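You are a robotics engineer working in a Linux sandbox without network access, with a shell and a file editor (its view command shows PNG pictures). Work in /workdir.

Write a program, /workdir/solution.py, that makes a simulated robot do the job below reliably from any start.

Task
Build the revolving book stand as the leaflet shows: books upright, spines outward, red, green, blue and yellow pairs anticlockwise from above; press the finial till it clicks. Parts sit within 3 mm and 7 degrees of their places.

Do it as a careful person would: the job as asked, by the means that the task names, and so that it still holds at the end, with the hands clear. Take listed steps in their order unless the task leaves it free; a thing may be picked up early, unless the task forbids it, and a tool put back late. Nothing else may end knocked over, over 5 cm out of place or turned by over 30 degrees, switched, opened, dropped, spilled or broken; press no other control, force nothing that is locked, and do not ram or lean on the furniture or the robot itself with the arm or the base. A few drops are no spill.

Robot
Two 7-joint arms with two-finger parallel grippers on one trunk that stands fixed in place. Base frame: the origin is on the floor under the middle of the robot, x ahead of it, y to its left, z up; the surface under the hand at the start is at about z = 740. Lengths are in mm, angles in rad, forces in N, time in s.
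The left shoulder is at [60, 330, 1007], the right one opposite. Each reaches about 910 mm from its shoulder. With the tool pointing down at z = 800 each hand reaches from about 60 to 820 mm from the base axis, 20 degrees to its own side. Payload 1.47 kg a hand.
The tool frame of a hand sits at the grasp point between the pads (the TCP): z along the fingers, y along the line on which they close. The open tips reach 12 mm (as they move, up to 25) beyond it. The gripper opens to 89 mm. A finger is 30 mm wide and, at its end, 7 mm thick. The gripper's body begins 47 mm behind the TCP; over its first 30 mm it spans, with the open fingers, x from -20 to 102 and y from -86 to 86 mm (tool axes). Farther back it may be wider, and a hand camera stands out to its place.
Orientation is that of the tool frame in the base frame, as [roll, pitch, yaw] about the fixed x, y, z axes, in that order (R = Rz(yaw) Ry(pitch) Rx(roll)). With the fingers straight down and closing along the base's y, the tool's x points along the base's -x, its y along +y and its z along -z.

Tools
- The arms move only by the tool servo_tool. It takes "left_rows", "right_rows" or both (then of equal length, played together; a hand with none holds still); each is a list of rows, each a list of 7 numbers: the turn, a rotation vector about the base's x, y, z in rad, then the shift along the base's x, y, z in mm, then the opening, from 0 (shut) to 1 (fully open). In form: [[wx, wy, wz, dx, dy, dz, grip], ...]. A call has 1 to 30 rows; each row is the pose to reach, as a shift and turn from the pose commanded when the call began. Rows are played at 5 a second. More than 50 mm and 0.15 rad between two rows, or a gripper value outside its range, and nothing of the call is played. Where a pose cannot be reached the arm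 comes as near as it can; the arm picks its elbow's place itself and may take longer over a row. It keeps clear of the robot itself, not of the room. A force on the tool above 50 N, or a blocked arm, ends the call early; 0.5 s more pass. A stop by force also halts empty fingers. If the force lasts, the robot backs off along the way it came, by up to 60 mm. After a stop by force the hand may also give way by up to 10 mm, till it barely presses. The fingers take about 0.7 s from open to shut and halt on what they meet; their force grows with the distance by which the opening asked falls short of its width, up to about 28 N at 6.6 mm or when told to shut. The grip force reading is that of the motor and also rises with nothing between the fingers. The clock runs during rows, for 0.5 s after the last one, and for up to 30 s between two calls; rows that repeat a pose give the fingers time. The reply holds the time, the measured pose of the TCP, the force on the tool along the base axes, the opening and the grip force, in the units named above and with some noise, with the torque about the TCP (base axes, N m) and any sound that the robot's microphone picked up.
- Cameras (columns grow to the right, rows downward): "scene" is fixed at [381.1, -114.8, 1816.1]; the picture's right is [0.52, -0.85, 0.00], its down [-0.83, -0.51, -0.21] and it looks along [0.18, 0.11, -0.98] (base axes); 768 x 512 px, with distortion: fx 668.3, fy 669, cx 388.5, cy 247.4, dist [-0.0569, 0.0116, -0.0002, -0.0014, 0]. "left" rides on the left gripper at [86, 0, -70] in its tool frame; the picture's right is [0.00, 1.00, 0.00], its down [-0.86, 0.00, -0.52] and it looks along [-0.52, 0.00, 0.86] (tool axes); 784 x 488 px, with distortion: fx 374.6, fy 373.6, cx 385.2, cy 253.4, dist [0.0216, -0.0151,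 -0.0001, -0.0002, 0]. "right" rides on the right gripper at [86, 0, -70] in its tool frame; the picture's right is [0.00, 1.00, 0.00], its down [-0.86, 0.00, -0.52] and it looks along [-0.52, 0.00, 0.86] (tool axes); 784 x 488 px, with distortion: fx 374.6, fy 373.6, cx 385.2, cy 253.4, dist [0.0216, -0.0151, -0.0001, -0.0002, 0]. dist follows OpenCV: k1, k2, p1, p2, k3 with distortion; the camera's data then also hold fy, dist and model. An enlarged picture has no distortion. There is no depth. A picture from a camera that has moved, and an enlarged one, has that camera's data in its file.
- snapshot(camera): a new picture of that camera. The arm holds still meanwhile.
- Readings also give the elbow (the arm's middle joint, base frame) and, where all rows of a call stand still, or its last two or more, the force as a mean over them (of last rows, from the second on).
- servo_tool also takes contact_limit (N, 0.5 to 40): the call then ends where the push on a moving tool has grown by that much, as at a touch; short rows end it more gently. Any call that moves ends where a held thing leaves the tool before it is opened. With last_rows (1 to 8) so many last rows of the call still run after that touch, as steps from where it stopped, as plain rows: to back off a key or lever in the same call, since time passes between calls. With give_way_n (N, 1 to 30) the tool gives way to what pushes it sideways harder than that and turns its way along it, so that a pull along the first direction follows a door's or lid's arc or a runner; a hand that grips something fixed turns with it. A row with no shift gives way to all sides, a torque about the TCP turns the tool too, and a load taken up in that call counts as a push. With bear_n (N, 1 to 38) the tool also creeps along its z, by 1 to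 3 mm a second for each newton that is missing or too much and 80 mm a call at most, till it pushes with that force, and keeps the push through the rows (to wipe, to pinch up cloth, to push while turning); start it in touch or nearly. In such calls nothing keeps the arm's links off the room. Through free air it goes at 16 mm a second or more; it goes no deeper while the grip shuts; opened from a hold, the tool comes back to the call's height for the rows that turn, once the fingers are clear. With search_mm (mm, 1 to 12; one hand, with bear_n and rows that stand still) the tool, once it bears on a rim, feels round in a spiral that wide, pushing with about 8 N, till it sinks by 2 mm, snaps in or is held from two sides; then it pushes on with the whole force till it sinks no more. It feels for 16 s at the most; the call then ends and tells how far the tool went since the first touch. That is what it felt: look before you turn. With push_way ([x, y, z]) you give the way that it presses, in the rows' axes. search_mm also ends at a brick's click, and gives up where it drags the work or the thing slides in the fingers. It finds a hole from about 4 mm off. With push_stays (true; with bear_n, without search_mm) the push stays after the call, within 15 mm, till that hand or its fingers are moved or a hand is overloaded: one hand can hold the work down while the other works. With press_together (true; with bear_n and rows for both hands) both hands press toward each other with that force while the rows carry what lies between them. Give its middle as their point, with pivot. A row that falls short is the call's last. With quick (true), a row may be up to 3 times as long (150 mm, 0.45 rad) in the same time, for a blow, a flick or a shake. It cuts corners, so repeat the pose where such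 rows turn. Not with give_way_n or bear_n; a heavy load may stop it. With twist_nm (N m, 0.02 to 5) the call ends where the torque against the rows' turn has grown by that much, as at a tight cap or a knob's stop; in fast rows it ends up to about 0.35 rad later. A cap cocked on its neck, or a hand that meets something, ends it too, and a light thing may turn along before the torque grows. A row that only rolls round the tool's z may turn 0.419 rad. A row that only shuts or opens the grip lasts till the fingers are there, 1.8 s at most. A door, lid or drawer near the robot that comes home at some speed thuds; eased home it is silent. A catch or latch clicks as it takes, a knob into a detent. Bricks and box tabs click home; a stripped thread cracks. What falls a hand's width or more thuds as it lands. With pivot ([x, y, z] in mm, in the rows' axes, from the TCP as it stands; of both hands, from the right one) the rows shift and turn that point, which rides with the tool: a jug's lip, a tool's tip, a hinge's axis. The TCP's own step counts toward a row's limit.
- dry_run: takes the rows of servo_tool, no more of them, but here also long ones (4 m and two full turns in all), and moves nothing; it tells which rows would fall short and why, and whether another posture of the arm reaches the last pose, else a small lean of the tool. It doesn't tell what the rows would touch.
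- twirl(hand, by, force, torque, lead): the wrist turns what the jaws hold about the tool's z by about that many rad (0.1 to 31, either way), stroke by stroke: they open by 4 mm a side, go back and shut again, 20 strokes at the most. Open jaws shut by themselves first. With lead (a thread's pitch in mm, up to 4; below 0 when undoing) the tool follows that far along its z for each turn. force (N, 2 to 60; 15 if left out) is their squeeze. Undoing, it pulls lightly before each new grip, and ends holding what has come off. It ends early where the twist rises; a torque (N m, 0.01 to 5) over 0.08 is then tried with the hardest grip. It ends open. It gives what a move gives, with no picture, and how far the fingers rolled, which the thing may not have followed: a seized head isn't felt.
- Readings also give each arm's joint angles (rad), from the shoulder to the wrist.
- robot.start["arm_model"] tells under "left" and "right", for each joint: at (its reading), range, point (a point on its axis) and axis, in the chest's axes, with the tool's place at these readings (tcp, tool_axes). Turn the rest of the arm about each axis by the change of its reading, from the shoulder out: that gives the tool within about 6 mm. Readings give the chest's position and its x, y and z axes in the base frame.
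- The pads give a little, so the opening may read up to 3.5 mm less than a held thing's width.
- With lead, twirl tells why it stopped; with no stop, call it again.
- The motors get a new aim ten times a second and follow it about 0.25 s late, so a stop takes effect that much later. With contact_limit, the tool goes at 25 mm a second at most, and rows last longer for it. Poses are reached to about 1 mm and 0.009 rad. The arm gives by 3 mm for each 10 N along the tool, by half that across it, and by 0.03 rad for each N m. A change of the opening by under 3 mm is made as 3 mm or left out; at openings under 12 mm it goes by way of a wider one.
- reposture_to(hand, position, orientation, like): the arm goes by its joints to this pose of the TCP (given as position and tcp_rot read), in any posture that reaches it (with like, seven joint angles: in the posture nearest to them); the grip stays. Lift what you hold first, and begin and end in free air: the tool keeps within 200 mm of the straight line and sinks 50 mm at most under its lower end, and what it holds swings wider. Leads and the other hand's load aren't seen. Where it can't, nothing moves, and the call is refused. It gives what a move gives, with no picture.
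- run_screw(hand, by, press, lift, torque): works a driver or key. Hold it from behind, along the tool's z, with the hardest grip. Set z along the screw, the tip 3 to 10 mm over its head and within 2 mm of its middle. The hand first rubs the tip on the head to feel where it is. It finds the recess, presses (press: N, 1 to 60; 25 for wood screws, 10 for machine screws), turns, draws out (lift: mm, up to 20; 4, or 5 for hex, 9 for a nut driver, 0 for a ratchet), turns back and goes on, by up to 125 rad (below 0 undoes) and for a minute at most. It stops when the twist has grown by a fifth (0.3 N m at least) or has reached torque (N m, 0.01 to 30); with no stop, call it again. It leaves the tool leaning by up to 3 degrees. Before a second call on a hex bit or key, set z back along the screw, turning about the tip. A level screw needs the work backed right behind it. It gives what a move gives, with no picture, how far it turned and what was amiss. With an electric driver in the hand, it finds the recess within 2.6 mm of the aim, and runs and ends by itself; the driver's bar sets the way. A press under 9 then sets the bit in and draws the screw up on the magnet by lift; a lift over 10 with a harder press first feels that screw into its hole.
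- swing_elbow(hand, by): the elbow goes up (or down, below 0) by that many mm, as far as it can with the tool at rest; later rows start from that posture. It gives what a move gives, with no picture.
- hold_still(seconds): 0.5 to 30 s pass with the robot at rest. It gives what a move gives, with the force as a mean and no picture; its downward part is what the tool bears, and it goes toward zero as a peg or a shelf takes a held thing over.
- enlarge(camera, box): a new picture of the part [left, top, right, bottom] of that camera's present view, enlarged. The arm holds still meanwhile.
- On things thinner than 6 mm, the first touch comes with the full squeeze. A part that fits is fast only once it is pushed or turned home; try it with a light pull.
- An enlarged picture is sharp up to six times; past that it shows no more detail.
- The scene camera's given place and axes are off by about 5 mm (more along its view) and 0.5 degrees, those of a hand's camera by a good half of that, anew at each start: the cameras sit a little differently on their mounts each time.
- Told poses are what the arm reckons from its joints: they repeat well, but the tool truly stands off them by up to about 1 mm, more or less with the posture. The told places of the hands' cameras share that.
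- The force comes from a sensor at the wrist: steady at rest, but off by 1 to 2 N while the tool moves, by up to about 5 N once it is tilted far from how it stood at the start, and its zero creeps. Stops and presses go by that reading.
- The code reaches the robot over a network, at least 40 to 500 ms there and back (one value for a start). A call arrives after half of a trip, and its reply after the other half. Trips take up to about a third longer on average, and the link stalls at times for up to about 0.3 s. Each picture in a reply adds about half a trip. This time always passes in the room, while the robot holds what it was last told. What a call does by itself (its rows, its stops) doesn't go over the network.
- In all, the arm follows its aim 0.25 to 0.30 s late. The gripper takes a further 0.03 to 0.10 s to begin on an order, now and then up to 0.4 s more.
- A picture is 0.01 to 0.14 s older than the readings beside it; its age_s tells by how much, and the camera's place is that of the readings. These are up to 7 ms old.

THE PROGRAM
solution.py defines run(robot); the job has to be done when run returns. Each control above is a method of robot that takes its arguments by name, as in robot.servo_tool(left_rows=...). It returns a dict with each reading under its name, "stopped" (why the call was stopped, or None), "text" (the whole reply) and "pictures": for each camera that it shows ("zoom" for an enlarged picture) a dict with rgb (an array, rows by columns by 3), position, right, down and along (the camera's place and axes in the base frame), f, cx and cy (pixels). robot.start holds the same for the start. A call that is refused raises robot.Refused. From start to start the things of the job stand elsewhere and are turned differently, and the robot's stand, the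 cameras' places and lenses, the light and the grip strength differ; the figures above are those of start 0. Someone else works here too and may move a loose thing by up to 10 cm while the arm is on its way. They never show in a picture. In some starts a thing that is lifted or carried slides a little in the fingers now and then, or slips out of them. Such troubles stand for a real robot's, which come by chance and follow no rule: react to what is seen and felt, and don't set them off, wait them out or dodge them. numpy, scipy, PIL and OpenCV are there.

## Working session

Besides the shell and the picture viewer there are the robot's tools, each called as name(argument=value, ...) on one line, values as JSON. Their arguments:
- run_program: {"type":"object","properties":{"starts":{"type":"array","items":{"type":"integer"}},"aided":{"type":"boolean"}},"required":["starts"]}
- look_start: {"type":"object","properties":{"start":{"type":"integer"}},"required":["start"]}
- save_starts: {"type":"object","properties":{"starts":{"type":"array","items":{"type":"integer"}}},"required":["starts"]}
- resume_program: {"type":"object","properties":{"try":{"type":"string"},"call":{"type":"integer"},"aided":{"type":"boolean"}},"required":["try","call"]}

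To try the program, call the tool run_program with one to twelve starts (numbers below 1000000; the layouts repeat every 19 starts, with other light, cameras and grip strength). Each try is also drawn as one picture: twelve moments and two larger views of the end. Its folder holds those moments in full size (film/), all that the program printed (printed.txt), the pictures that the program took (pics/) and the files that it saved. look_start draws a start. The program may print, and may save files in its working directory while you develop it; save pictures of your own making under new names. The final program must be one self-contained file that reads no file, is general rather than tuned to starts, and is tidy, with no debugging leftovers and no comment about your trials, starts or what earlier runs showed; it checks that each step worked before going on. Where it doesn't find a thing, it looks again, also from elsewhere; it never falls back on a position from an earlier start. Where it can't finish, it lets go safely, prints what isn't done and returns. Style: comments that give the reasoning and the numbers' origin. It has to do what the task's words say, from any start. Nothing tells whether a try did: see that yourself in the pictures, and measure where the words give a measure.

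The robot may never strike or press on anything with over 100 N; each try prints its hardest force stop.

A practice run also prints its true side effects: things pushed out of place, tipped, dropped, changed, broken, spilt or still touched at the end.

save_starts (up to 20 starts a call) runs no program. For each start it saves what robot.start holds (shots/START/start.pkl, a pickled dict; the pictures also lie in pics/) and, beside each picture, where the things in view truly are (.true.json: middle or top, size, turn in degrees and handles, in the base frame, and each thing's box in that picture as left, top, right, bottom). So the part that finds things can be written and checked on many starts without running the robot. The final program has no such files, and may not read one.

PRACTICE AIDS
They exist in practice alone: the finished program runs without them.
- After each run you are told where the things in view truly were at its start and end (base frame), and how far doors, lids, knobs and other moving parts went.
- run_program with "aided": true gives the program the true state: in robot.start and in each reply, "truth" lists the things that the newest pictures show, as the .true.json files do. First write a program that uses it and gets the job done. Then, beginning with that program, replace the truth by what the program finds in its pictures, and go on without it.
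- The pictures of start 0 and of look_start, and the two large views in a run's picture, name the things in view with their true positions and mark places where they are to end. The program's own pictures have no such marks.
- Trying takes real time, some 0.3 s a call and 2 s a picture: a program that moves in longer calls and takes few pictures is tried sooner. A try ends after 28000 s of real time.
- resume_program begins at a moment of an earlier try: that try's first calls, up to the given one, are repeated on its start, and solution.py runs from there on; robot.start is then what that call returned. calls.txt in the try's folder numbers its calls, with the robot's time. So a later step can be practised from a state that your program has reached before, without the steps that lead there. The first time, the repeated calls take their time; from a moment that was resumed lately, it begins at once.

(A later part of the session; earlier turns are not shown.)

View /workdir/runs/052_start178/film.png

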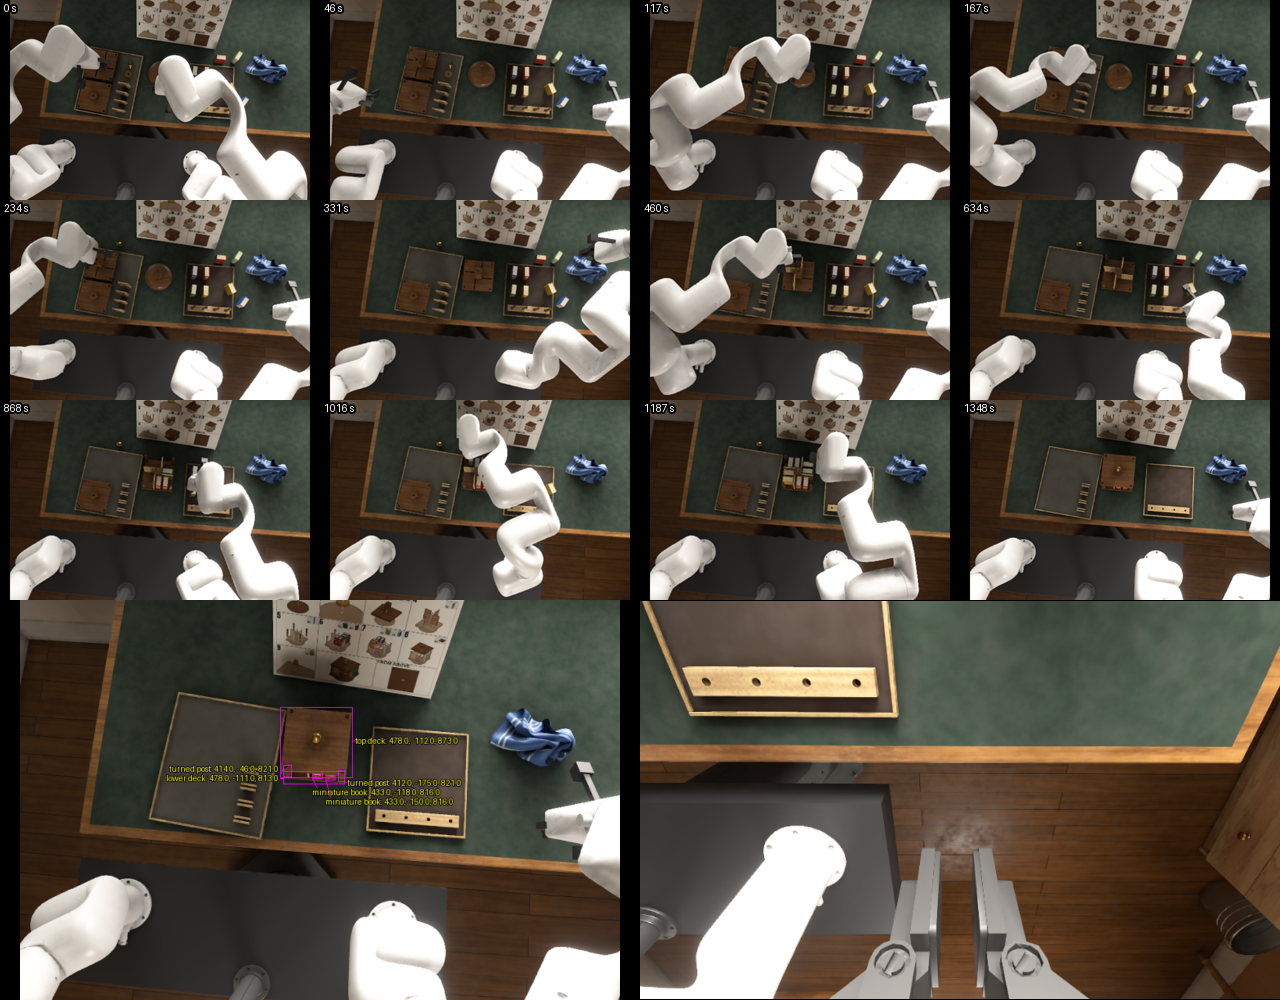

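View /workdir/dev/a.png

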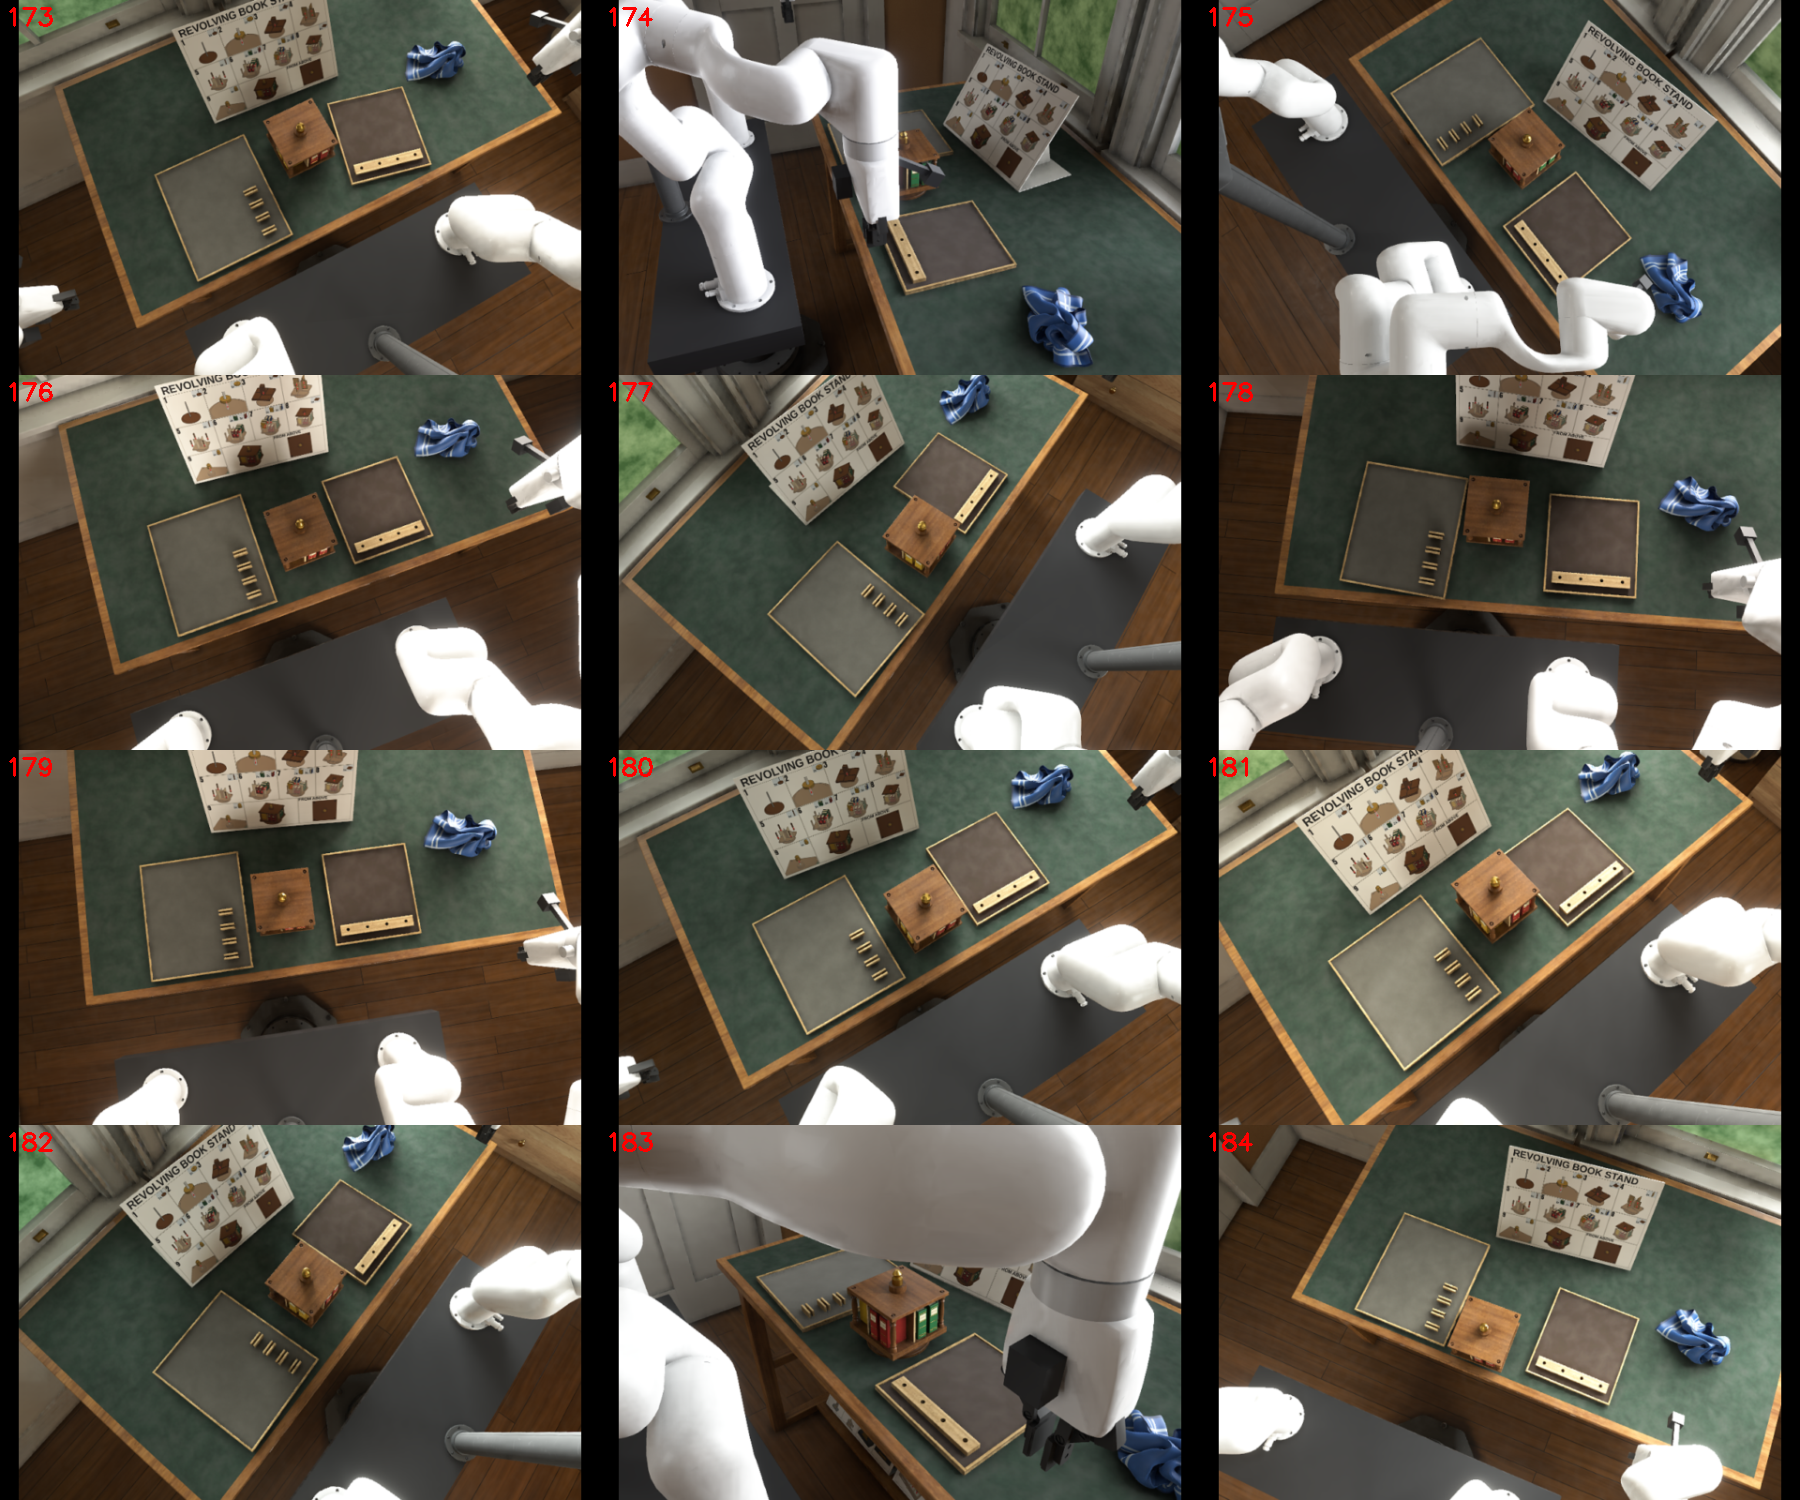

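```bash
cd /workdir && cat src/10_base.py src/12_shapes.py
```

```text
"""Builds the revolving book stand in the leaflet's order."""
import itertools
from collections import Counter
from contextlib import suppress
from functools import partial

import cv2
import numpy as np
from scipy import ndimage
from scipy.spatial import cKDTree
from scipy.spatial.transform import Rotation

PI = np.pi
UP = np.array([0.0, 0.0, 1.0])
TABLE = 740.0
TRAY = 748.0
FULL_OPENING = 89.0
SHOULDER = {"left": np.array([60.0, 330.0, 1007.0]), "right": np.array([60.0, -330.0, 1007.0])}
CAMERA_TILT = 0.543


class Trouble(Exception):
    """A step did not work out."""


class OutOfReach(Trouble):
    """An arm stopped short in free air."""


def turn(vector):
    return Rotation.from_rotvec(np.array(vector, float)).as_matrix()


def turn_z(angle):
    c, s = np.cos(angle), np.sin(angle)
    return np.array([[c, -s, 0.0], [s, c, 0.0], [0.0, 0.0, 1.0]])


def turn_vector(matrix):
    return Rotation.from_matrix(matrix).as_rotvec()


def wrap(angle, period=2 * PI):
    return (angle + period / 2) % period - period / 2


def norm(vector):
    return float(np.linalg.norm(vector))


def unit(vector):
    return vector / norm(vector)


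def grid(*axes):
    return np.stack(np.meshgrid(*axes, indexing="ij"), axis=-1).reshape(-1, len(axes)).astype(float)


def at_height(point, z):
    return np.array([point[0], point[1], z], float)


def distances(points, others):
    """How far each point is from the nearest of the others, seen from above."""
    return cKDTree(others[:, :2]).query(points[:, :2])[0]


class Pose:
    """A place p and axes R; `a @ b` chains two poses, `a(points)` carries points along."""

    def __init__(self, p=(0, 0, 0), R=np.eye(3)):
        self.p, self.R = np.array(p, float), np.array(R, float)

    def __call__(self, points):
        return np.asarray(points, float) @ self.R.T + self.p

    def __matmul__(self, other):
        return Pose(self(other.p), self.R @ other.R)

    def inverse(self):
        return Pose(-self.p @ self.R, self.R.T)

    def shifted(self, by):
        return Pose(self.p + by, self.R)

    def toward(self, other, share):
        return Pose(self.p + share * (other.p - self.p), turn(share * turn_vector(other.R @ self.R.T)) @ self.R)

    def angle_to(self, other):
        return norm(turn_vector(self.R @ other.R.T))

    @property
    def yaw(self):
        """Taken from the y axis, which stays level when a hand tilts about its closing line."""
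        return float(np.arctan2(-self.R[0, 1], self.R[1, 1]))


def upright(point, yaw=0.0):
    return Pose(point, turn_z(yaw))


def nudged(pose, step, about=(0, 0, 0)):
    """The pose after a shift and a turn (six numbers) in its own axes, about a point of its own."""
    R = turn(step[3:])
    return pose @ Pose(np.add(step[:3], about) - R @ about, R)


def tool_pose(point, heading, tilt=0.0):
    """Fingers down with the camera on the side `heading`; `tilt` swings the tips to that side."""
    return Pose(point, turn_z(heading) @ np.diag([1.0, -1.0, -1.0]) @ turn([0, tilt, 0]))


def heading_of(tool):
    return wrap(tool.yaw + PI)


def tip_reach(opening):
    """How far the tips stand beyond the TCP: they swing on 55 mm links, from 25 mm at an
    opening of 18 mm to 12 mm when fully open."""
    return np.sqrt(55.0 ** 2 - ((opening - 18.0) / 2) ** 2) - 30.0
# ---------------------------------------------------------------------------------------------
# Shapes. Sizes were measured in enlarged hand-camera pictures of the kit. Each part's frame
# lies in the middle of its underside with z up.
# ---------------------------------------------------------------------------------------------

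FOOT_HEIGHT, SPINDLE_HEIGHT, RING_HEIGHT = 18.0, 156.0, 8.0
PLATE, STOREY, TOP_PLATE, BOSS = 15.0, 80.0, 8.0, 14.0
HOLE_AT, SLOT_AT, SLOT_DEPTH, PIN_DEPTH = 65.0, (44.0, -13.5), 9.0, 8.0
DECK_SEAT = TABLE + FOOT_HEIGHT + RING_HEIGHT
TOP_SEAT = DECK_SEAT + PLATE + STOREY
POST_TIPS = TOP_SEAT + 10
FINIAL_SEAT = TOP_SEAT + TOP_PLATE + BOSS + 1
SPINDLE_TOP = TABLE + SPINDLE_HEIGHT


def line(a, b, count):
    """Edge samples are rows of a point and the edge's direction there."""
    a, b = np.array(a, float), np.array(b, float)
    shares = (np.arange(count) + 1) / (count + 1)
    return np.c_[a + np.outer(shares, b - a), np.tile((b - a) / norm(b - a), (count, 1))]


def circle(centre, radius, count):
    a = np.arange(count) * 2 * PI / count
    return np.c_[centre + radius * np.c_[np.cos(a), np.sin(a), 0 * a], -np.sin(a), np.cos(a), 0 * a]


def fourfold(*samples):
    rows = np.vstack(samples).reshape(-1, 3)
    return np.vstack([(rows @ turn_z(k * PI / 2).T).reshape(-1, 6) for k in range(4)])


def box_corners(box):
    return grid(*zip(*box))


def box_points(box, spacing):
    return grid(*[np.linspace(a, b, int((b - a) / spacing) + 2) for a, b in zip(*box)])


def box_edges(box, spacing):
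    return np.vstack([line(a, b, max(8, int(norm(b - a) / spacing)))
                      for a, b in itertools.combinations(box_corners(box), 2) if (a != b).sum() == 1])


def behind_boxes(points, eye, boxes):
    """Which points a box hides. Boxes are shrunk by 0.3 mm so as not to hide their own edges."""
    hidden = np.zeros(len(points), bool)
    way = eye - points + 1e-9
    for low, high in boxes:
        a, b = (np.add(low, 0.3) - points) / way, (np.add(high, -0.3) - points) / way
        enter, leave = np.minimum(a, b).max(1), np.maximum(a, b).min(1)
        hidden |= (enter < leave) & (leave > 0) & (enter < 1)
    return hidden


def gaps_to(points, pose, boxes):
    """How far each point is from boxes at a pose."""
    q = pose.inverse()(points)
    return np.min([np.linalg.norm(np.maximum(np.maximum(low - q, q - high), 0), axis=1) for low, high in boxes], axis=0)


class Shape:
    """A part's colour, its visible edges, boxes that block the view, and points that fill its bulk."""

    def __init__(self, name, colour, edges, boxes, bulk=None):
        self.name, self.colour, self.boxes = name, colour, boxes
        self.edges = np.vstack([np.zeros((0, 6)), *edges])
        self.cloud = np.vstack([box_points(box, 7) for box in bulk or boxes])
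        self.middle = UP * self.cloud[:, 2].max() / 2

    @property
    def size(self):
        return np.ptp(self.cloud, axis=0)

    def outline(self, eye):
        return self.edges[~behind_boxes(self.edges[:, :3], eye, self.boxes)]


class Turned(Shape):
    """A turned part, from its profile of (z, radius); its outline depends on the viewpoint."""

    def __init__(self, name, colour, profile, rims, boxes, spacing):
        super().__init__(name, colour, [circle((0, 0, z), r, count) for z, r, count in rims], boxes)
        self.profile = np.array(profile, float)
        self.flank = np.vstack([line((r0, 0, z0), (r1, 0, z1), max(1, int((z1 - z0) / spacing)))
                                for (z0, r0), (z1, r1) in zip(profile, profile[1:]) if z1 - z0 > 1])
        self.cloud = np.vstack([circle((0, 0, z), r, 4 * int(r / 4 + 2))[:, :3]
                                for a, b in zip(self.profile, self.profile[1:])
                                for z, r in np.linspace(a, b, int(norm(b - a) / 7) + 2)])

    def outline(self, eye):
        r, _, z, dr, _, dz = self.flank.T
        grazing = (r + dr / dz * (eye[2] - z)) / (np.hypot(eye[0], eye[1]) + 1e-9)
        samples = [self.edges]
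        for side in (1, -1):
            a = np.arctan2(eye[1], eye[0]) + side * np.arccos(np.clip(grazing, -1, 1))
            c, s = np.cos(a), np.sin(a)
            samples.append(np.c_[r * c, r * s, z, dr * c, dr * s, dz][abs(grazing) < 1])
        samples = np.vstack(samples)
        way = eye - samples[:, :3]
        way /= np.linalg.norm(way, axis=1, keepdims=True)
        ray = samples[:, None, :3] + np.geomspace(0.7, 150, 40)[:, None] * way[:, None]
        bulk = np.interp(ray[..., 2], *self.profile.T, left=0, right=0)
        return samples[~(np.hypot(ray[..., 0], ray[..., 1]) < bulk - 0.1).any(1)]


FOOT = Turned("foot", "walnut", [(0, 70), (7.5, 70), (18, 55.5), (18.01, 4), (151, 4), (156, 2)],
              [(7.5, 70, 80), (156, 2, 16)],
              [((-x, -y, 0), (x, y, 13)) for x, y in ((69, 17), (61, 37), (50, 50), (37, 61), (17, 69))]
              + [((-4, -4, 13), (4, 4, 156))], 4)
RING = Turned("bearing ring", "brass", [(0, 18), (8, 18)], [(0, 18, 40), (8, 18, 60), (8, 4.4, 30)],
              [((-16, -16, 0), (16, 16, 8))], 3)
LOWER_DECK = Shape("lower deck", "walnut", [
    fourfold(line((75, -75, 15), (75, 75, 15), 24), line((75, -75, 0), (75, 75, 0), 8),
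             circle((HOLE_AT, HOLE_AT, 15), 4.25, 16),
             line((18, -10.75, 15), (70, -10.75, 15), 10), line((18, -16.25, 15), (70, -16.25, 15), 10),
             line((15.5, -15.5, 95), (15.5, 15.5, 95), 8)),
    circle((0, 0, 95), 4.55, 24)],
    [((-75, -75, 0), (75, 75, 15)), ((-15.5, -15.5, 15), (15.5, 15.5, 95))])
TOP_DECK = Shape("top deck", "walnut", [
    fourfold(line((75, -75, 8), (75, 75, 8), 24), line((75, -75, 0), (75, 75, 0), 8),
             circle((HOLE_AT, HOLE_AT, 8), 4.75, 20)),
    circle((0, 0, 22), 18, 30), circle((0, 0, 22), 4.4, 24)],
    [((-75, -75, 0), (75, 75, 8)), ((-13, -13, 8), (13, 13, 22))])
PARTITION_BOX = ((-25.85, -2.5, 0.1), (25.85, 2.5, 88.9))
PARTITION = Shape("partition", "pale", [box_edges(PARTITION_BOX, 5)], [PARTITION_BOX])
POST = Turned("post", "walnut",
              [(0, 2), (4, 3.9), (8, 3.9), (8.01, 6.7), (17, 6.7), (19, 4.8), (22, 6.3), (26, 4.6), (42, 6.2),
               (54, 6.2), (70, 4.7), (75, 6.3), (79, 4.8), (81, 6.7), (89, 6.7), (89.01, 3.9), (94, 3.9),
               (98.2, 2.2)],
              [(8.01, 6.7, 30), (89, 6.7, 36), (98.2, 2.2, 16)], [((-6.5, -6.5, 0), (6.5, 6.5, 98))], 2.5)
LYING_POST = Pose(7 * UP, turn([0, PI / 2, 0])) @ Pose(-POST.middle)
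FINIAL = Turned("finial", "brass", [(0, 11), (13, 11), (15.5, 5.8), (21, 9.7), (24, 9.9), (31, 4)],
                [(0, 11, 40), (0, 4.2, 20), (13, 11, 40), (31, 4, 12)], [((-10, -10, 0), (10, 10, 31))], 1.2)
FINIAL_DROOP = 0.11    # on its side it tips by this angle onto its bulb
# A book's spine faces its +x and bears a label near the top. The pages lie a little inside the covers.
BOOK = Shape("book", "white", [
    *[line((-25, y, z), (23, y, z), 8) for y in (-12.05, 12.05) for z in (0.3, 70.1)],
    *[line((-23, y, 69.2), (21, y, 69.2), 14) for y in (-9.85, 9.85)],
    *[line((x, -9.5, z), (x, 9.5, z), 10) for x, z in ((-23.5, 1.5), (-23.5, 68.5), (21.3, 69.2), (24.7, 0.5))],
    *[line((x, side * y, 0), (x, side * y, 70), 8)
      for x, y in ((-24.2, 9.7), (-24.9, 11.9), (22.8, 12.1)) for side in (-1, 1)],
    line((24.2, -11, 69.3), (24.2, 11, 69.3), 5),
    *[line((25, -8.6, z), (25, 8.6, z), 8) for z in (44.3, 60.3)],
    *[line((25, y, 44.3), (25, y, 60.3), 5) for y in (-8.6, 8.6)]],
    [((-23.2, -11.6, 1.4), (24.4, 11.6, 68.3))], bulk=[((-25, -12, 0), (25, 12, 70))])
BOOK_REVERSED = upright([-2.2, 0, 0], PI)    # turned end for end about the middle of its pages
SAME_UPSIDE_DOWN = (RING, PARTITION, POST)
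BROAD = (FOOT, LOWER_DECK, TOP_DECK)    # too broad to tip over, or to be turned over
WEIGHTS = {FOOT: 11.5, LOWER_DECK: 3.0, TOP_DECK: 1.7}    # N, by the wrist's sensor; the rest weigh under 1


def tray(name, x, y, racks):
    """The rim stands only 3 mm above the tray's floor, so it counts as barring fingers from outside only."""
    rim = [((-x, a, 0), (x, a + 5, 7)) for a in (-y, y - 5)] + [((a, -y, 0), (a + 5, y, 7)) for a in (-x, x - 5)]
    return Shape(name, "pale", [], rim + racks)


RACK_SLOTS = (-130, -88, -46, -4)
TRAYS = [tray("left tray", 170, 145, [((x - 8, -110, 8), (x + 8, -70, 23)) for x in RACK_SLOTS]),
         tray("right tray", 135, 125, [((-110, -105, 8), (-80, 105, 18))])]
# What the trays' racks are made to hold.
RACKED = {TRAYS[0]: [(PARTITION, upright([x, -90, 8], PI / 2)) for x in RACK_SLOTS],
          TRAYS[1]: [(POST, upright([-95, y, 10])) for y in (-84, -28, 28, 84)]}
LEAFLET = Shape("leaflet", "any", [], [((0, -210, 0), (2, 210, 330))])
LEAFLET_LEAN = 0.555


def finger_boxes(opening):
    """The fingers' bulk in the tool frame, as one hand's camera shows the other hand."""
    gap, tip = opening / 2, tip_reach(opening)
    finger = [((-15, gap, tip - 42), (15, gap + 6.5, tip)),                  # the thin end
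              ((-8.5, gap, tip - 18), (8.5, gap + 15, tip - 7.5)),           # the rib on its back
              ((-15, gap, tip - 52), (15, gap + 15, tip - 18)),
              ((-15, gap, tip - 55), (15, gap + 20, tip - 41)),              # the linkage
              ((-15, gap + 3, tip - 75), (15, gap + 36, tip - 52)),
              ((-15, gap + 20, tip - 85), (15, min(gap + 60, 86), tip - 62))]
    return finger + [((low[0], -high[1], low[2]), (high[0], -low[1], high[2])) for low, high in finger]


PADS = np.array([0.0, 0.0, 18.0])    # the middle of a grip
# Palm, wrist, camera and the camera's bracket.
BODY_BOXES = [((-28, -60, -85), (28, 60, -47)), ((-53, -55, -300), (42, 55, -83)),
              ((74, -16, -100), (110, 16, -58)), ((30, -10, -130), (90, 10, -80))]


def clearance(points, tool, opening):
    """The gap between the hand at a pose and the nearest of these points, up to 20 mm."""
    own = tool.inverse()(points)
    near = points[((own > (-73, -106, -320)) & (own < (130, 106, 45))).all(1)]
    return gaps_to(near, tool, finger_boxes(opening) + BODY_BOXES).min(initial=20)


def lowest(pose, boxes):
    return pose(np.vstack([box_corners(box) for box in boxes]))[:, 2].min()


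class Thing:
    """A part and where it was last seen or put."""

    def __init__(self, shape, pose, cover=None):
        self.shape, self.pose, self.cover = shape, pose, cover
        self.home = None    # where it was last taken from
        self.seat = None    # its pose on the lower deck, once it is there

    def at(self, pose):
        return Thing(self.shape, pose, self.cover)

    @property
    def colours(self):
        return [self.shape.colour, self.cover] if self.cover else [self.shape.colour]

    @property
    def cloud(self):
        return self.pose(self.shape.cloud)

    @property
    def middle(self):
        return self.pose(self.shape.middle)

    @property
    def bottom(self):
        return self.cloud[:, 2].min()

    @property
    def top(self):
        return self.cloud[:, 2].max()

    @property
    def stands(self):
        return self.pose.R[2, 2] > 0.85

    @property
    def slant(self):
        """The turn, in its own axes, that would lay it flat on its lowest face."""
        up = self.pose.R[2]
        return np.cross(np.sign(up) * (abs(up) == abs(up).max()), up)

    def turn_by(self, vector):
        self.pose = nudged(self.pose, np.r_[0, 0, 0, vector], self.shape.middle)

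    def simplify(self):
        """Of poses that look alike, takes the one with z upward and, for a turned part, y level."""
        if self.shape in SAME_UPSIDE_DOWN and self.pose.R[2, 2] < -0.1:
            self.turn_by([0, PI, 0])
        if isinstance(self.shape, Turned) and not self.stands:
            self.turn_by([0, 0, np.arctan2(-self.pose.R[2, 1], -self.pose.R[2, 0])])

    def __str__(self):
        return f"{self.cover} {self.shape.name}" if self.cover else self.shape.name
```

```bash
cd /workdir && cat src/20_hand.py src/25_grasp.py; sed -n 262,328p src/30_bench.py
```

```text
# ---------------------------------------------------------------------------------------------
# One arm with its gripper and camera.
# ---------------------------------------------------------------------------------------------

# Fingertips and loads cross the table at this height, which clears the finished stand.
CROSSING = SPINDLE_TOP + 25


class Hand:
    """One arm, moved by whole poses in the base frame."""

    def __init__(self, robot, side):
        self.robot, self.side, self.sign = robot, side, 1 if side == "left" else -1
        self.mount = Pose()             # how the camera truly sits, in its told axes
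        self.balance = np.ones(3)
        self.thing = self.held = None   # the load, and its pose in the tool frame
        self.grasp = self.trace = None  # how it was taken, and where its edges showed just then
        self.asked_opening = FULL_OPENING
        self.clicked = self.stuck = False
        self.read(robot.start)
        self.aim = self.pose            # rows count from the commanded pose, so it is tracked here
        self.wide = View(robot.start["pictures"][side], self)
        self.from_camera = self.wide.told.inverse() @ self.pose

    def read(self, reply):
        def value(name):
            return reply[f"{self.side}_{name}"]
        self.reply = reply
        self.note(Pose(value("position"), Rotation.from_euler("xyz", value("tcp_rot")).as_matrix()))
        self.force, self.twist = np.array(value("ft_force"), float), value("moment")[2]
        self.opening = float(value("opening"))
        self.joints = np.array(value("joint angles"), float)
        self.clicked |= any(sound in str(reply.get("heard")) for sound in ("snap", "click"))

    def note(self, pose):
        self.pose = pose
        if self.thing:
            self.thing.pose = pose @ self.held

    def look(self, points=None):
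        """A new view. The arm still settles by some 0.3 mm after a move, which the camera's place tells."""
        picture = self.picture(points)
        camera = camera_pose(picture)
        self.from_camera = self.from_camera.toward(camera.inverse() @ self.pose, 0.1)
        self.note(camera @ self.from_camera)
        return View(picture, self)

    def picture(self, points):
        """Enlarged round the given points, if there are any."""
        if points is not None:
            pixels = self.wide.project((self.wide.tool @ self.pose.inverse())(points))
            size = np.array(self.wide.size, float)
            low, high = np.clip(pixels.min(0) - 25, 0, size), np.clip(pixels.max(0) + 25, 0, size)
            half = size / 2 * max(((high - low) / size).max(), 1 / 6)
            if half[0] < 0.45 * size[0]:
                middle = np.clip((low + high) / 2, half, size - half)
                box = np.r_[middle - half, middle + half].tolist()
                return self.robot.enlarge(camera=self.side, box=box)["pictures"]["zoom"]
        return self.robot.snapshot(camera=self.side)["pictures"][self.side]

    def bearing(self, point):
        d = point - SHOULDER[self.side]
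        return np.arctan2(d[1], d[0])

    def beside(self, tool, by):
        """The pose shifted along its closing line, to the side nearer the shoulder."""
        return tool.shifted(tool.R[:, 1] * np.copysign(by, tool.R[:, 1] @ (SHOULDER[self.side] - tool.p)))

    def spare_reach(self, tool):
        """By the arm's model the wrist lies 247 mm behind the TCP and 76 mm toward the shoulder,
        and at most 649 mm from it."""
        along, way = tool.R[:, 2], tool.p - 247 * tool.R[:, 2] - SHOULDER[self.side]
        return 649 - np.hypot(way @ along, norm(np.cross(way, along)) - 76)

    def within_reach(self, tool):
        for _ in range(3):
            tool = tool.shifted(turn_z(self.bearing(tool.p))[:, 0] * min(self.spare_reach(tool) - 6, 0))
        return tool

    def wrist(self, tool=None):
        """The last joint's angle, anticlockwise from above, now or foreseen for a pose. It is zero
        with the camera facing away from the forearm and ends at 3.05 rad either way."""
        now = self.joints[6] * self.sign
        if tool is None:
            return now
        return wrap(now + tool.yaw - self.aim.yaw - self.bearing(tool.p) + self.bearing(self.aim.p))

    def strain(self, tool):
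        """How awkward a pose is. The wrist bends with ease only to point the tool away from the arm."""
        ahead, aside, _ = tool.R[:, 2] @ turn_z(self.bearing(tool.p))
        return abs(self.wrist(tool)) + 3 * abs(aside) + 6 * max(-ahead, 0)

    def room(self, points, tool, opening):
        """The least margin of a pose, up to 15 mm: to these points, the table, and the arm's limits."""
        return min(15, clearance(points, tool, opening), lowest(tool, BODY_BOXES) - TRAY,
                   self.spare_reach(tool) - 4, 50 * (2.95 - abs(self.wrist(tool))))

    def rows(self, poses):
        """Poses as rows, whose turns run on smoothly past half a revolution."""
        rows, by = [], np.zeros(3)
        for pose in poses:
            short = turn_vector(pose.R @ self.aim.R.T)
            by = short if norm(short - by) < PI else short - 2 * PI * unit(short)
            rows.append(np.r_[by.round(3), (pose.p - self.aim.p).round(1), self.asked_opening / FULL_OPENING])
        return np.array(rows)

    def reaches(self, tool):
        """On the way to a tilted pose the wrist may pass straight and swing to its end, so the robot is asked."""
        if tool.R[2, 2] < -0.95:
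            return True
        start = self.lifted(self.aim)
        rows = self.rows([start, *self.leg(start, self.lifted(tool), 220)[::-3][::-1], tool])
        return "fall short" not in self.robot.dry_run(**{f"{self.side}_rows": rows.tolist()})["text"]

    def best_of(self, rated, margin):
        """The best of some rated poses, or one up to `margin` worse if only that is in reach."""
        rated = sorted(rated, key=lambda pair: -pair[0])[:20]
        return next((tool for worth, tool in rated if worth > rated[0][0] - margin and self.reaches(tool)), rated[0][1])

    def play(self, poses, **options):
        """Plays poses as rows; True if a touch or a force stopped them."""
        while poses:
            rows, poses, start = self.rows(poses[:20]), poses[20:], self.aim
            self.read(self.robot.servo_tool(**{f"{self.side}_rows": rows.tolist()}, **options))
            by, shift, stopped = rows[-1, :3], rows[-1, 3:6], self.reply["stopped"] or ""
            if self.thing and (self.opening < self.grasp.width / 2 or "left the tool" in stopped):
                thing, self.thing, self.aim = self.thing, None, self.pose
                raise Trouble(f"the {thing} slipped out of the fingers")
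            if stopped and "contact_limit" not in options:
                self.aim = self.pose
            else:
                # After a touch the commanded pose lies on the line, as far along as the tool got.
                share = (self.pose.p - start.p) @ shift / (shift @ shift + 1e-9) if stopped else 1
                self.aim = Pose(start.p + share * shift, turn(np.clip(share, 0, 1) * by) @ start.R)
            if stopped:
                return True
        return False

    def leg(self, start, stop, speed, via=()):
        """A way in steps of one row, turning in the sense that keeps the wrist off its end."""
        by = self.wrist(stop) - self.wrist(start) + self.bearing(stop.p) - self.bearing(start.p)
        lean = turn_vector(turn_z(-by) @ stop.R @ start.R.T)
        corners = np.vstack([start.p, *via, stop.p])
        run = np.r_[0, np.linalg.norm(np.diff(corners, axis=0), axis=1).cumsum()]
        count = int(max(run[-1] / (speed / 5), np.hypot(by, norm(lean)) / 0.14)) + 1
        return [self.within_reach(Pose([np.interp(share * run[-1], run, axis) for axis in corners.T],
                                       turn_z(share * by) @ turn(share * lean) @ start.R))
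                for share in np.arange(1, count + 1) / count]

    def go(self, stop, via=(), speed=220.0, opening=None):
        """Moves through free air, by way of the points `via`. If the arm falls short it is off
        the planned way, so it feels its way over the rest."""
        if opening is not None:
            self.asked_opening = opening
        poses, force = self.leg(self.aim, stop, speed, via), self.force
        for care in ({}, {"contact_limit": 8}):
            if self.play(poses + poses[-1:], **care):
                raise Trouble(f"the {self.side} arm was stopped: {self.reply['stopped']}")
            if norm(self.pose.p - self.aim.p) < 5 and self.pose.angle_to(self.aim) < 0.04:
                # Readings scatter round the commanded pose, so leaning on them keeps the reckoning true.
                self.aim = self.aim.toward(self.pose, 0.15)
                return
            self.aim = self.pose
            if norm(self.force) > norm(force) + 8:
                raise Trouble(f"the {self.side} arm met something")
            self.ease()
            poses = self.leg(self.aim, stop, speed / 2)
        self.stuck = True
        raise OutOfReach(f"the {self.side} arm fell short of its aim")

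    def feel(self, tool, speed, limit):
        """Moves until the push has grown by `limit`; True if it did."""
        return self.play(self.leg(self.aim, tool, speed), contact_limit=limit)

    def set_opening(self, opening):
        self.asked_opening = min(opening, FULL_OPENING)
        self.play([self.aim])

    def lifted(self, tool, level=CROSSING):
        """The pose raised till fingers, camera and load are above a level."""
        low = lowest(tool, finger_boxes(18) + BODY_BOXES)
        if self.thing:
            low = min(low, self.thing.at(tool @ self.held).bottom)
        return tool.shifted(UP * max(level - low, 0))

    def rise(self, level=CROSSING):
        if self.lifted(self.aim, level).p[2] > self.aim.p[2] + 1:
            self.go(self.lifted(self.aim, level))

    def travel(self, tool, opening=None):
        """Up, across and down."""
        self.rise()
        upper, fore, bend = self.joints[[2, 4, 5]]
        if self.stuck or abs(fore) > 2.4 or (not self.thing and (abs(upper) > PI / 2 or bend < 0)):
            self.untangle()
        self.ease()
        self.go(self.lifted(tool), opening=opening)
        self.ease()
        if tool.p[2] < self.aim.p[2] - 1:
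            self.go(tool)

    def untangle(self):
        """An arm that has turned over, or whose wrist is bent backward, soon meets a joint's end.
        Near the shoulder every posture is in reach, and there is room to change it."""
        near = tool_pose(SHOULDER[self.side] + 300 * turn_z(self.bearing(self.aim.p))[:, 0], heading_of(self.aim))
        near, self.stuck = self.lifted(near, CROSSING + 50), False
        self.play(self.leg(self.aim, near, 200))
        self.aim = self.pose
        self.raise_elbow()
        self.straighten(near)

    def ease(self):
        """The elbow creeps sideways, most of all in tilted work, till some joint meets its end.
        The roll of the upper arm and of the forearm, zero with the elbow upright, tell of that."""
        upper, fore = abs(self.joints[[2, 4]])
        if (upper > 0.6 or fore > 0.3) and upper < PI / 2:
            self.raise_elbow()

    def raise_elbow(self):
        with suppress(self.robot.Refused):
            self.read(self.robot.swing_elbow(hand=self.side, by=150))

    def straighten(self, tool):
        """Goes by the joints to a pose, with the elbow upright over the arm."""
        bearing = self.bearing(tool.p)
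        like = [-self.sign * bearing, 0.0, 0.0, 2.0, 0.0, 1.0, self.sign * wrap(heading_of(tool) - bearing)]
        try:
            self.read(self.robot.reposture_to(
                hand=self.side, position=tool.p.tolist(), like=[float(a) for a in like],
                orientation=Rotation.from_matrix(tool.R).as_euler("xyz").tolist()))
            self.aim = self.pose if self.reply["stopped"] else tool
        except self.robot.Refused:
            self.go(tool)

    def hold(self, pose):
        """Notes that the load is now at this pose."""
        self.thing.pose, self.held = pose, self.pose.inverse() @ pose

    def slid(self, by):
        """Where the load would be after sliding by about so many mm. It sinks, and if it hangs to
        one side it swings down too; friction holds it as if at 19 mm from the pads' middle."""
        down = -self.pose.R[2] * (1, 0, 1)
        swing = np.cross(self.held(self.thing.shape.middle) - PADS, down) * (0, 1, 0) / 19 ** 2
        return nudged(self.pose, np.r_[down, swing] * by / (1 + 50 * norm(swing)), PADS) @ self.held

    def holding_at(self, goal):
        """The tool's pose that puts the load at `goal`."""
        return goal @ self.held.inverse()

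    def settle(self, goal, within=0.6):
        """Brings the load's underside to `goal`. The joints move in steps worth up to 1 mm, while
        the readings are good to 0.1 mm, so the aim is nudged till a step falls near enough."""
        self.go(self.holding_at(goal), speed=120)
        for _ in range(4):
            miss = at_height(goal.p - self.thing.pose.p, 0)
            if norm(miss) < within:
                break
            self.play([self.aim.shifted(0.5 * miss)])

    def lower(self, z, limit=4.0):
        """Lowers the load till it rests, which should be at the height `z`. Stops come 0.3 s late,
        so the first and last millimetres, where a touch is likely, go slowly."""
        for stop, speed, push in ((max(self.thing.pose.p[2] - 9, z + 4), 7, limit), (z + 4, 25, 2 * limit),
                                  (z - 4, 7, limit)):
            way = self.thing.pose.p[2] - stop
            if way > 1 and self.feel(self.aim.shifted(-UP * way), speed, push):
                break

    def draw_out(self, way, idle_force, idle_twist):
        """Lifts the load in short steps. Twisted by half a degree, a part binds in its rack and would
        take the tray along, so the hand yields whenever it bears 2 N more than the part's weight."""
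        start, thing = self.aim, self.thing
        for _ in range(14):
            pull, risen = self.force - idle_force, (self.aim.p - start.p) @ way
            if -pull[2] > WEIGHTS.get(thing.shape, 0.5) + 2:
                self.go(Pose(self.aim.p - min(risen, 5) * way + at_height(0.2 * pull, 0),
                             turn_z(0.004 * np.sign(self.twist - idle_twist)) @ self.aim.R))
            elif risen < 22:
                self.go(self.aim.shifted(way * (4 + risen)), speed=60)
            else:
                return
        self.feel(start, 15, WEIGHTS.get(thing.shape, 0.5) + 12)
        self.release()
        raise Trouble(f"the {thing} is stuck")

    def release(self, opening=None):
        self.thing = None
        self.set_opening(opening or self.grasp.opening)
# ---------------------------------------------------------------------------------------------
# Ways to take hold of things.
# ---------------------------------------------------------------------------------------------

# For a standing part: its width where it is gripped, the opening on the way there, and how high
# above its underside the fingertips end.
GRIPS = {FOOT: (8, 30, 105), RING: (36, 46, 1.2), LOWER_DECK: (31, 48, 70), PARTITION: (5, 17, 63),
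         POST: (13, 28, 70), BOOK: (24, 33, 52), TOP_DECK: (36, 50, 9.5), FINIAL: (22, 31, 2)}
# The ribbed fingers do not fit between book and partition. So a book is held toward its spine,
# set down too far out (its middle still 6 mm inside the deck's edge) and then pushed in.
BOOK_GRIP, BOOK_OUT = 19.5, 24.0


class Grasp(Pose):
    """A pose of the tool round a thing. `cost` marks a second choice, and `set_tilt` is the tilt
    of the hand at which the thing can be set down again. The last `by_touch` mm of the way down
    are too tight to be planned. A grasp that is `askew` may hold the thing at more than its width."""

    def __init__(self, tool, width, opening, cost=0.0, set_tilt=0.0, by_touch=0.0, askew=False):
        super().__init__(tool.p, tool.R)
        self.width, self.opening, self.cost = width, opening, cost
        self.set_tilt, self.by_touch, self.askew = set_tilt, by_touch, askew
        self.way = unit(UP - self.R[:, 1] * self.R[2, 1])    # out of the grasp, in the plane of the pads

    def find_way(self, points):
        """Whether the way out is free: 28 mm along it, then up. From under the edge of a deck it
        has to lead back along the fingers."""
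        for way in (self.way, -self.R[:, 2]):
            if all(clearance(points, self.shifted(way * min(far, 28) + UP * max(far - 28, 0)), self.opening) > 0.5
                   for far in range(14, 150, 14)):
                self.way = way
                return True
        return False


def top_grasp(thing, heading, along=0.0, higher=0.0):
    """Fingers down along a standing thing; `heading` and `along` count from its own x."""
    width, opening, tips = GRIPS[thing.shape]
    return Grasp(thing.pose @ tool_pose([along, 0, tips + higher + tip_reach(width)], heading),
                 width, opening, cost=higher)


def plain_grasps(thing):
    ways = 24 if isinstance(thing.shape, Turned) else 4 if thing.shape in (LOWER_DECK, TOP_DECK) else 2
    return [top_grasp(thing, 2 * PI * k / ways) for k in range(ways) if thing.stands]


def book_grasps(book):
    return [top_grasp(book, heading, BOOK_GRIP, higher) for heading in (0, PI) for higher in (0, 8) if book.stands]


def post_grasps(post):
    """A post cannot be stood on the table, so one that has fallen goes into its hole with the hand tilted."""
    if post.pose.R[2, 2] > 0.99:
        return plain_grasps(post)
    grasps, tip = any_grasps(post, [(UP, 0), (-UP, 0)]), post.pose(UP * POST.size[2])
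    # Of one that has keeled over in its hole, along a book and onto a partition, only the tip is
    # free. The fingers end 1.5 mm above the books, and their edges at that tip.
    level = DECK_SEAT + PLATE + BOOK.size[2] + 1.5
    if tip[2] > level + 2:
        heading = np.arctan2(*post.pose.R[1::-1, 2])
        place = at_height(tip - 15 * turn_z(heading)[:, 0], level + tip_reach(18))
        grasps += [Grasp(tool_pose(place, heading + half), 10.5, 24, cost=20, by_touch=14) for half in (0, PI)]
    return grasps


def finial_grasps(finial):
    """A lying finial is taken by its base with the bulb toward the camera, so that swinging the
    camera up stands it upright. Starting 0.26 rad backward keeps the palm off the top deck, and
    the fingers' edges end only 5.5 mm under the finial."""
    if abs(finial.pose.R[2, 2] + FINIAL_DROOP) > 0.15:
        return plain_grasps(finial)
    level = finial.pose @ Pose([0, 0, 7], turn([0, -PI / 2 - FINIAL_DROOP, 0]))
    return [Grasp(level @ tool_pose([0, 0, 0], 0.0, -0.26) @ Pose([3, 0, -20.5]), *GRIPS[FINIAL][:2])]


def work_grasps(thing):
    """The grasps by which a part can be built in."""
    return {BOOK: book_grasps, POST: post_grasps, FINIAL: finial_grasps}.get(thing.shape, plain_grasps)(thing)


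def ways_to_rest(thing):
    """Directions of a thing that may point up when it is put down, each with a cost."""
    if isinstance(thing.shape, Turned):
        lying = -np.eye(3)[0]
        return [(up, 0) for up in {RING: (UP, -UP), FINIAL: (UP, lying), POST: (lying,)}[thing.shape]]
    sideways = [(side * axis, 14) for axis in np.eye(3)[:2] for side in (1, -1)]
    return sideways + [(UP, 0), (-UP, 0 if thing.shape in SAME_UPSIDE_DOWN else 20)]


def pinch_face(shape, axis):
    """Points 1.5 mm apart, midway between the pads, where a pinch along one of its axes holds a part."""
    face = shape.middle + grid(*[[0] if k == axis else np.linspace(-size, size, int(size / 0.75) + 1)
                                 for k, size in enumerate(shape.size / 2)])
    if isinstance(shape, Turned):
        radius = np.interp(face[:, 2], *shape.profile.T)
        face = face[(np.hypot(face[:, 0], face[:, 1]) < 2.5) & (radius > radius.max() - 0.6)]
    return face


def any_grasps(thing, rests=None):
    """Ways to pinch a thing however it lies, such that it can be put down in one of `rests`.
    Near the table the hand can tilt from 0.87 rad camera down to 1.2 rad camera up, so a pinch at one
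    tilt and a release at another give the thing a quarter turn."""
    shape, grasps = thing.shape, plain_grasps(thing)
    if shape in BROAD:
        return grasps
    floor, cloud = thing.bottom + 1.2, thing.cloud
    pinches = list(enumerate(thing.pose.R.T))
    if isinstance(shape, Turned) and thing.stands:
        pinches = [(1, thing.pose.R @ turn_z(k * PI / 6)[:, 1]) for k in range(6)]
    for (axis, closing), side, tilt in itertools.product(pinches, (1, -1), (0, -0.45, 0.4, 0.75, 1.05)):
        closing, width = side * closing, shape.size[axis]
        if width > 75 or abs(closing[2]) > 0.72:
            continue
        down = unit(closing * closing[2] - UP)
        across = np.cross(closing, down)
        R = np.c_[across, closing, down] @ turn([0, tilt, 0])
        ups = [(cost, thing.pose.R @ up) for up, cost in rests or ways_to_rest(thing)]
        ways = [(cost, np.arctan2(up @ R[:, 0], -up @ R[:, 2]), up) for cost, up in ups if abs(up @ closing) < 0.01]
        ways = [(cost + 2 * abs(then - 0.15), then, up) for cost, then, up in ways if -0.87 < then < 1.2]
        if not ways:
            continue
        cost, set_tilt, up = min(ways, key=lambda way: way[0])
        face = thing.pose(pinch_face(shape, axis))
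        pads = box_corners(((-15, -width / 2 - 11, -38), (15, width / 2 + 11, 0))) @ R.T
        for along, depth in itertools.product((0, -6, 6, -12, 12, -20, 20), (7, 19, 31)):
            # The fingertips' lowest corner goes `depth` under the face's top, but not into the floor.
            tips = face.mean(0) + along * across + 15 * np.clip(2 * tilt, -1, 1) * R[:, 0]
            tips = tips + down * ((face @ down).min() + depth - ((tips + pads) @ down).max())
            tips = tips + down / down[2] * max(floor - (tips + pads)[:, 2].min(), 0)
            x, _, z = ((face - tips) @ R).T
            held = face[(abs(x) < 15) & (z < 0) & (z > -38)]
            if len(held) >= 8 and ((tips + pads) @ up).min() > (cloud @ up).min() + 0.8:
                shaky = 25 / np.sqrt(len(held)) + 0.1 * norm(held.mean(0) - thing.middle) + 2 * abs(tilt)
                grasps.append(Grasp(Pose(tips - tip_reach(width) * R[:, 2], R), width, width + 9, cost + shaky, set_tilt))
    return grasps


def askew_grasps(thing, spindle):
    """Close by the stand the wide gripper fits only side on, however a round part lies there. Such a
    pinch turns the part or holds it askew, so it serves only to get it out into the open."""
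    if thing.shape not in (POST, FINIAL) or thing.top > thing.bottom + 35 or norm(thing.middle - spindle) > 190:
        return []
    grasps, width, cloud = [], GRIPS[thing.shape][0], thing.cloud
    for along, heading, tilt, ahead in itertools.product((0, -32, 32) if thing.shape is POST else (-8, 7),
                                                         np.arange(24) * PI / 12, (-0.4, 0, 1.05), (0, -9, 9, 15)):
        place = thing.middle + along * thing.pose.R[:, 2] + ahead * turn_z(heading)[:, 0]
        tips = tool_pose(at_height(place, thing.bottom + 1.2 + 15 * abs(np.sin(tilt))), heading, tilt)
        x, y, z = tips.inverse()(cloud).T
        between = abs(y[(abs(x) < 17) & (z < 2)])
        if len(between) > 8 and between.max() < 35:
            opening = 2 * between.max() + 9
            grasps.append(Grasp(tips @ Pose([0, 0, -tip_reach(width)]), width, opening,
                                0.2 * opening + 2 * abs(tilt) + 0.7 * abs(ahead), tilt, askew=True))
    return grasps
        support of 0.7 counts as missing, and a missing one may lean any way out of an empty hole."""
        for seat in POST_SEATS:
            for post in self.built_at(POST, seat):
                if times_seen(post, views) > 1.5 and self.fit(post, views, 0.5, 0.5, 0.015, 0.015).support < 0.35:
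                    self.built.remove(post)
            if (POST, None) in self.missing() and not self.built_at(POST, seat):
                self.hints.append(Thing(POST, self.deck.pose @ seat))
                for yaw, lean in itertools.product(np.arange(18) * PI / 9, (0.3, 0.6, 0.9)):
                    guess = self.deck.pose @ seat @ Pose(4 * UP, turn_z(yaw) @ turn([0, lean, 0]))
                    fit = best_fit(POST, guess, views, np.array([1.5, 1.5, 1.5, 0.1, 0.1, 0]), 2 * UP, self.others())
                    if fit.support > SEEN and norm(fit.step[:3]) < 5:
                        self.hints.append(Thing(POST, fit.pose))

    def view_from(self, hand, points, tool, opening):
        """Travels to a pose for a picture, drawing back from the leaflet if need be."""
        tool = hand.lifted(hand.within_reach(tool))
        while clearance(points, tool, opening) < 20:
            tool = tool.shifted([-10, 0, 5])
        hand.travel(tool, opening=opening)

    def calibrate_on(self, hand, deck):
        """Looks at the lower deck from four sides and from one step back."""
        self.use(hand)
        bearing, height = hand.bearing(deck.pose.p), max(deck.pose.p[2] + 190, CROSSING + 25)
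        fits = []
        for heading, back in ((-2.2, 0), (-0.7, 0), (0, 100), (0.8, 0), (2.3, 0)):
            place = at_height(deck.pose.p, height + back / 4) - back * turn_z(bearing)[:, 0]
            hand.travel(tool_pose(place, bearing + heading), opening=48)
            fits.append(self.fit(deck, [hand.look()], 5, 4, 0.01, 0.04))
            if fits[-1].support < 0.65:
                raise Trouble("the lower deck is not where it was seen")
            deck.pose = fits[-1].pose
        deck.pose, misfit = calibrate(hand, fits, DECK_SEAT if self.deck else TRAY)
        if misfit > 1.0:
            hand.mount = Pose()
            raise Trouble("the views of the lower deck disagree")

    # ----- Taking things up and putting them down -----

    def failures(self, tool, within):
        return sum(norm(tool.p - other.p) < within and tool.angle_to(other) < 0.4 for other in self.tried)

    def rate_grasps(self, hand, grasps, points, least_room=1.5):
        """Those grasps that have room and have not failed twice, the best first, with their worth."""
        rated = []
        for grasp in grasps:
            room, tries = hand.room(points, grasp.shifted(UP * grasp.by_touch), grasp.opening), self.failures(grasp, 12)
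            if room > least_room and tries < 2:
                rated.append((min(room, 12) + 4 * min(room, 2.5) - grasp.cost - 6 * tries - hand.strain(grasp)
                              - 1.2 * abs(hand.wrist(grasp) - hand.wrist()), grasp))
        return sorted(rated, key=lambda pair: -pair[0])

    def choose(self, hand, thing, grasps):
        """Settles on a grasp; True if it is one of `grasps`, not just one to move the thing by.
        One that the arm is said to fall short of is tried only when there is no other."""
        points, choices = self.obstacles(thing), []
        for kind, least_room in ((grasps, 1.5), (any_grasps, 0.5), (partial(askew_grasps, spindle=self.spindle), 0.5)):
            rated = self.rate_grasps(hand, kind(thing), points, least_room)
            rated = list(itertools.islice((pair for pair in rated if pair[1].find_way(points)), 20))
            if rated:
                self.trying = hand.best_of(rated, 20)
                if hand.reaches(self.trying):
                    return kind is grasps
                choices.append((self.trying, kind is grasps))
        self.trying, wanted = choices[0] if choices else (None, False)
        return wanted
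```

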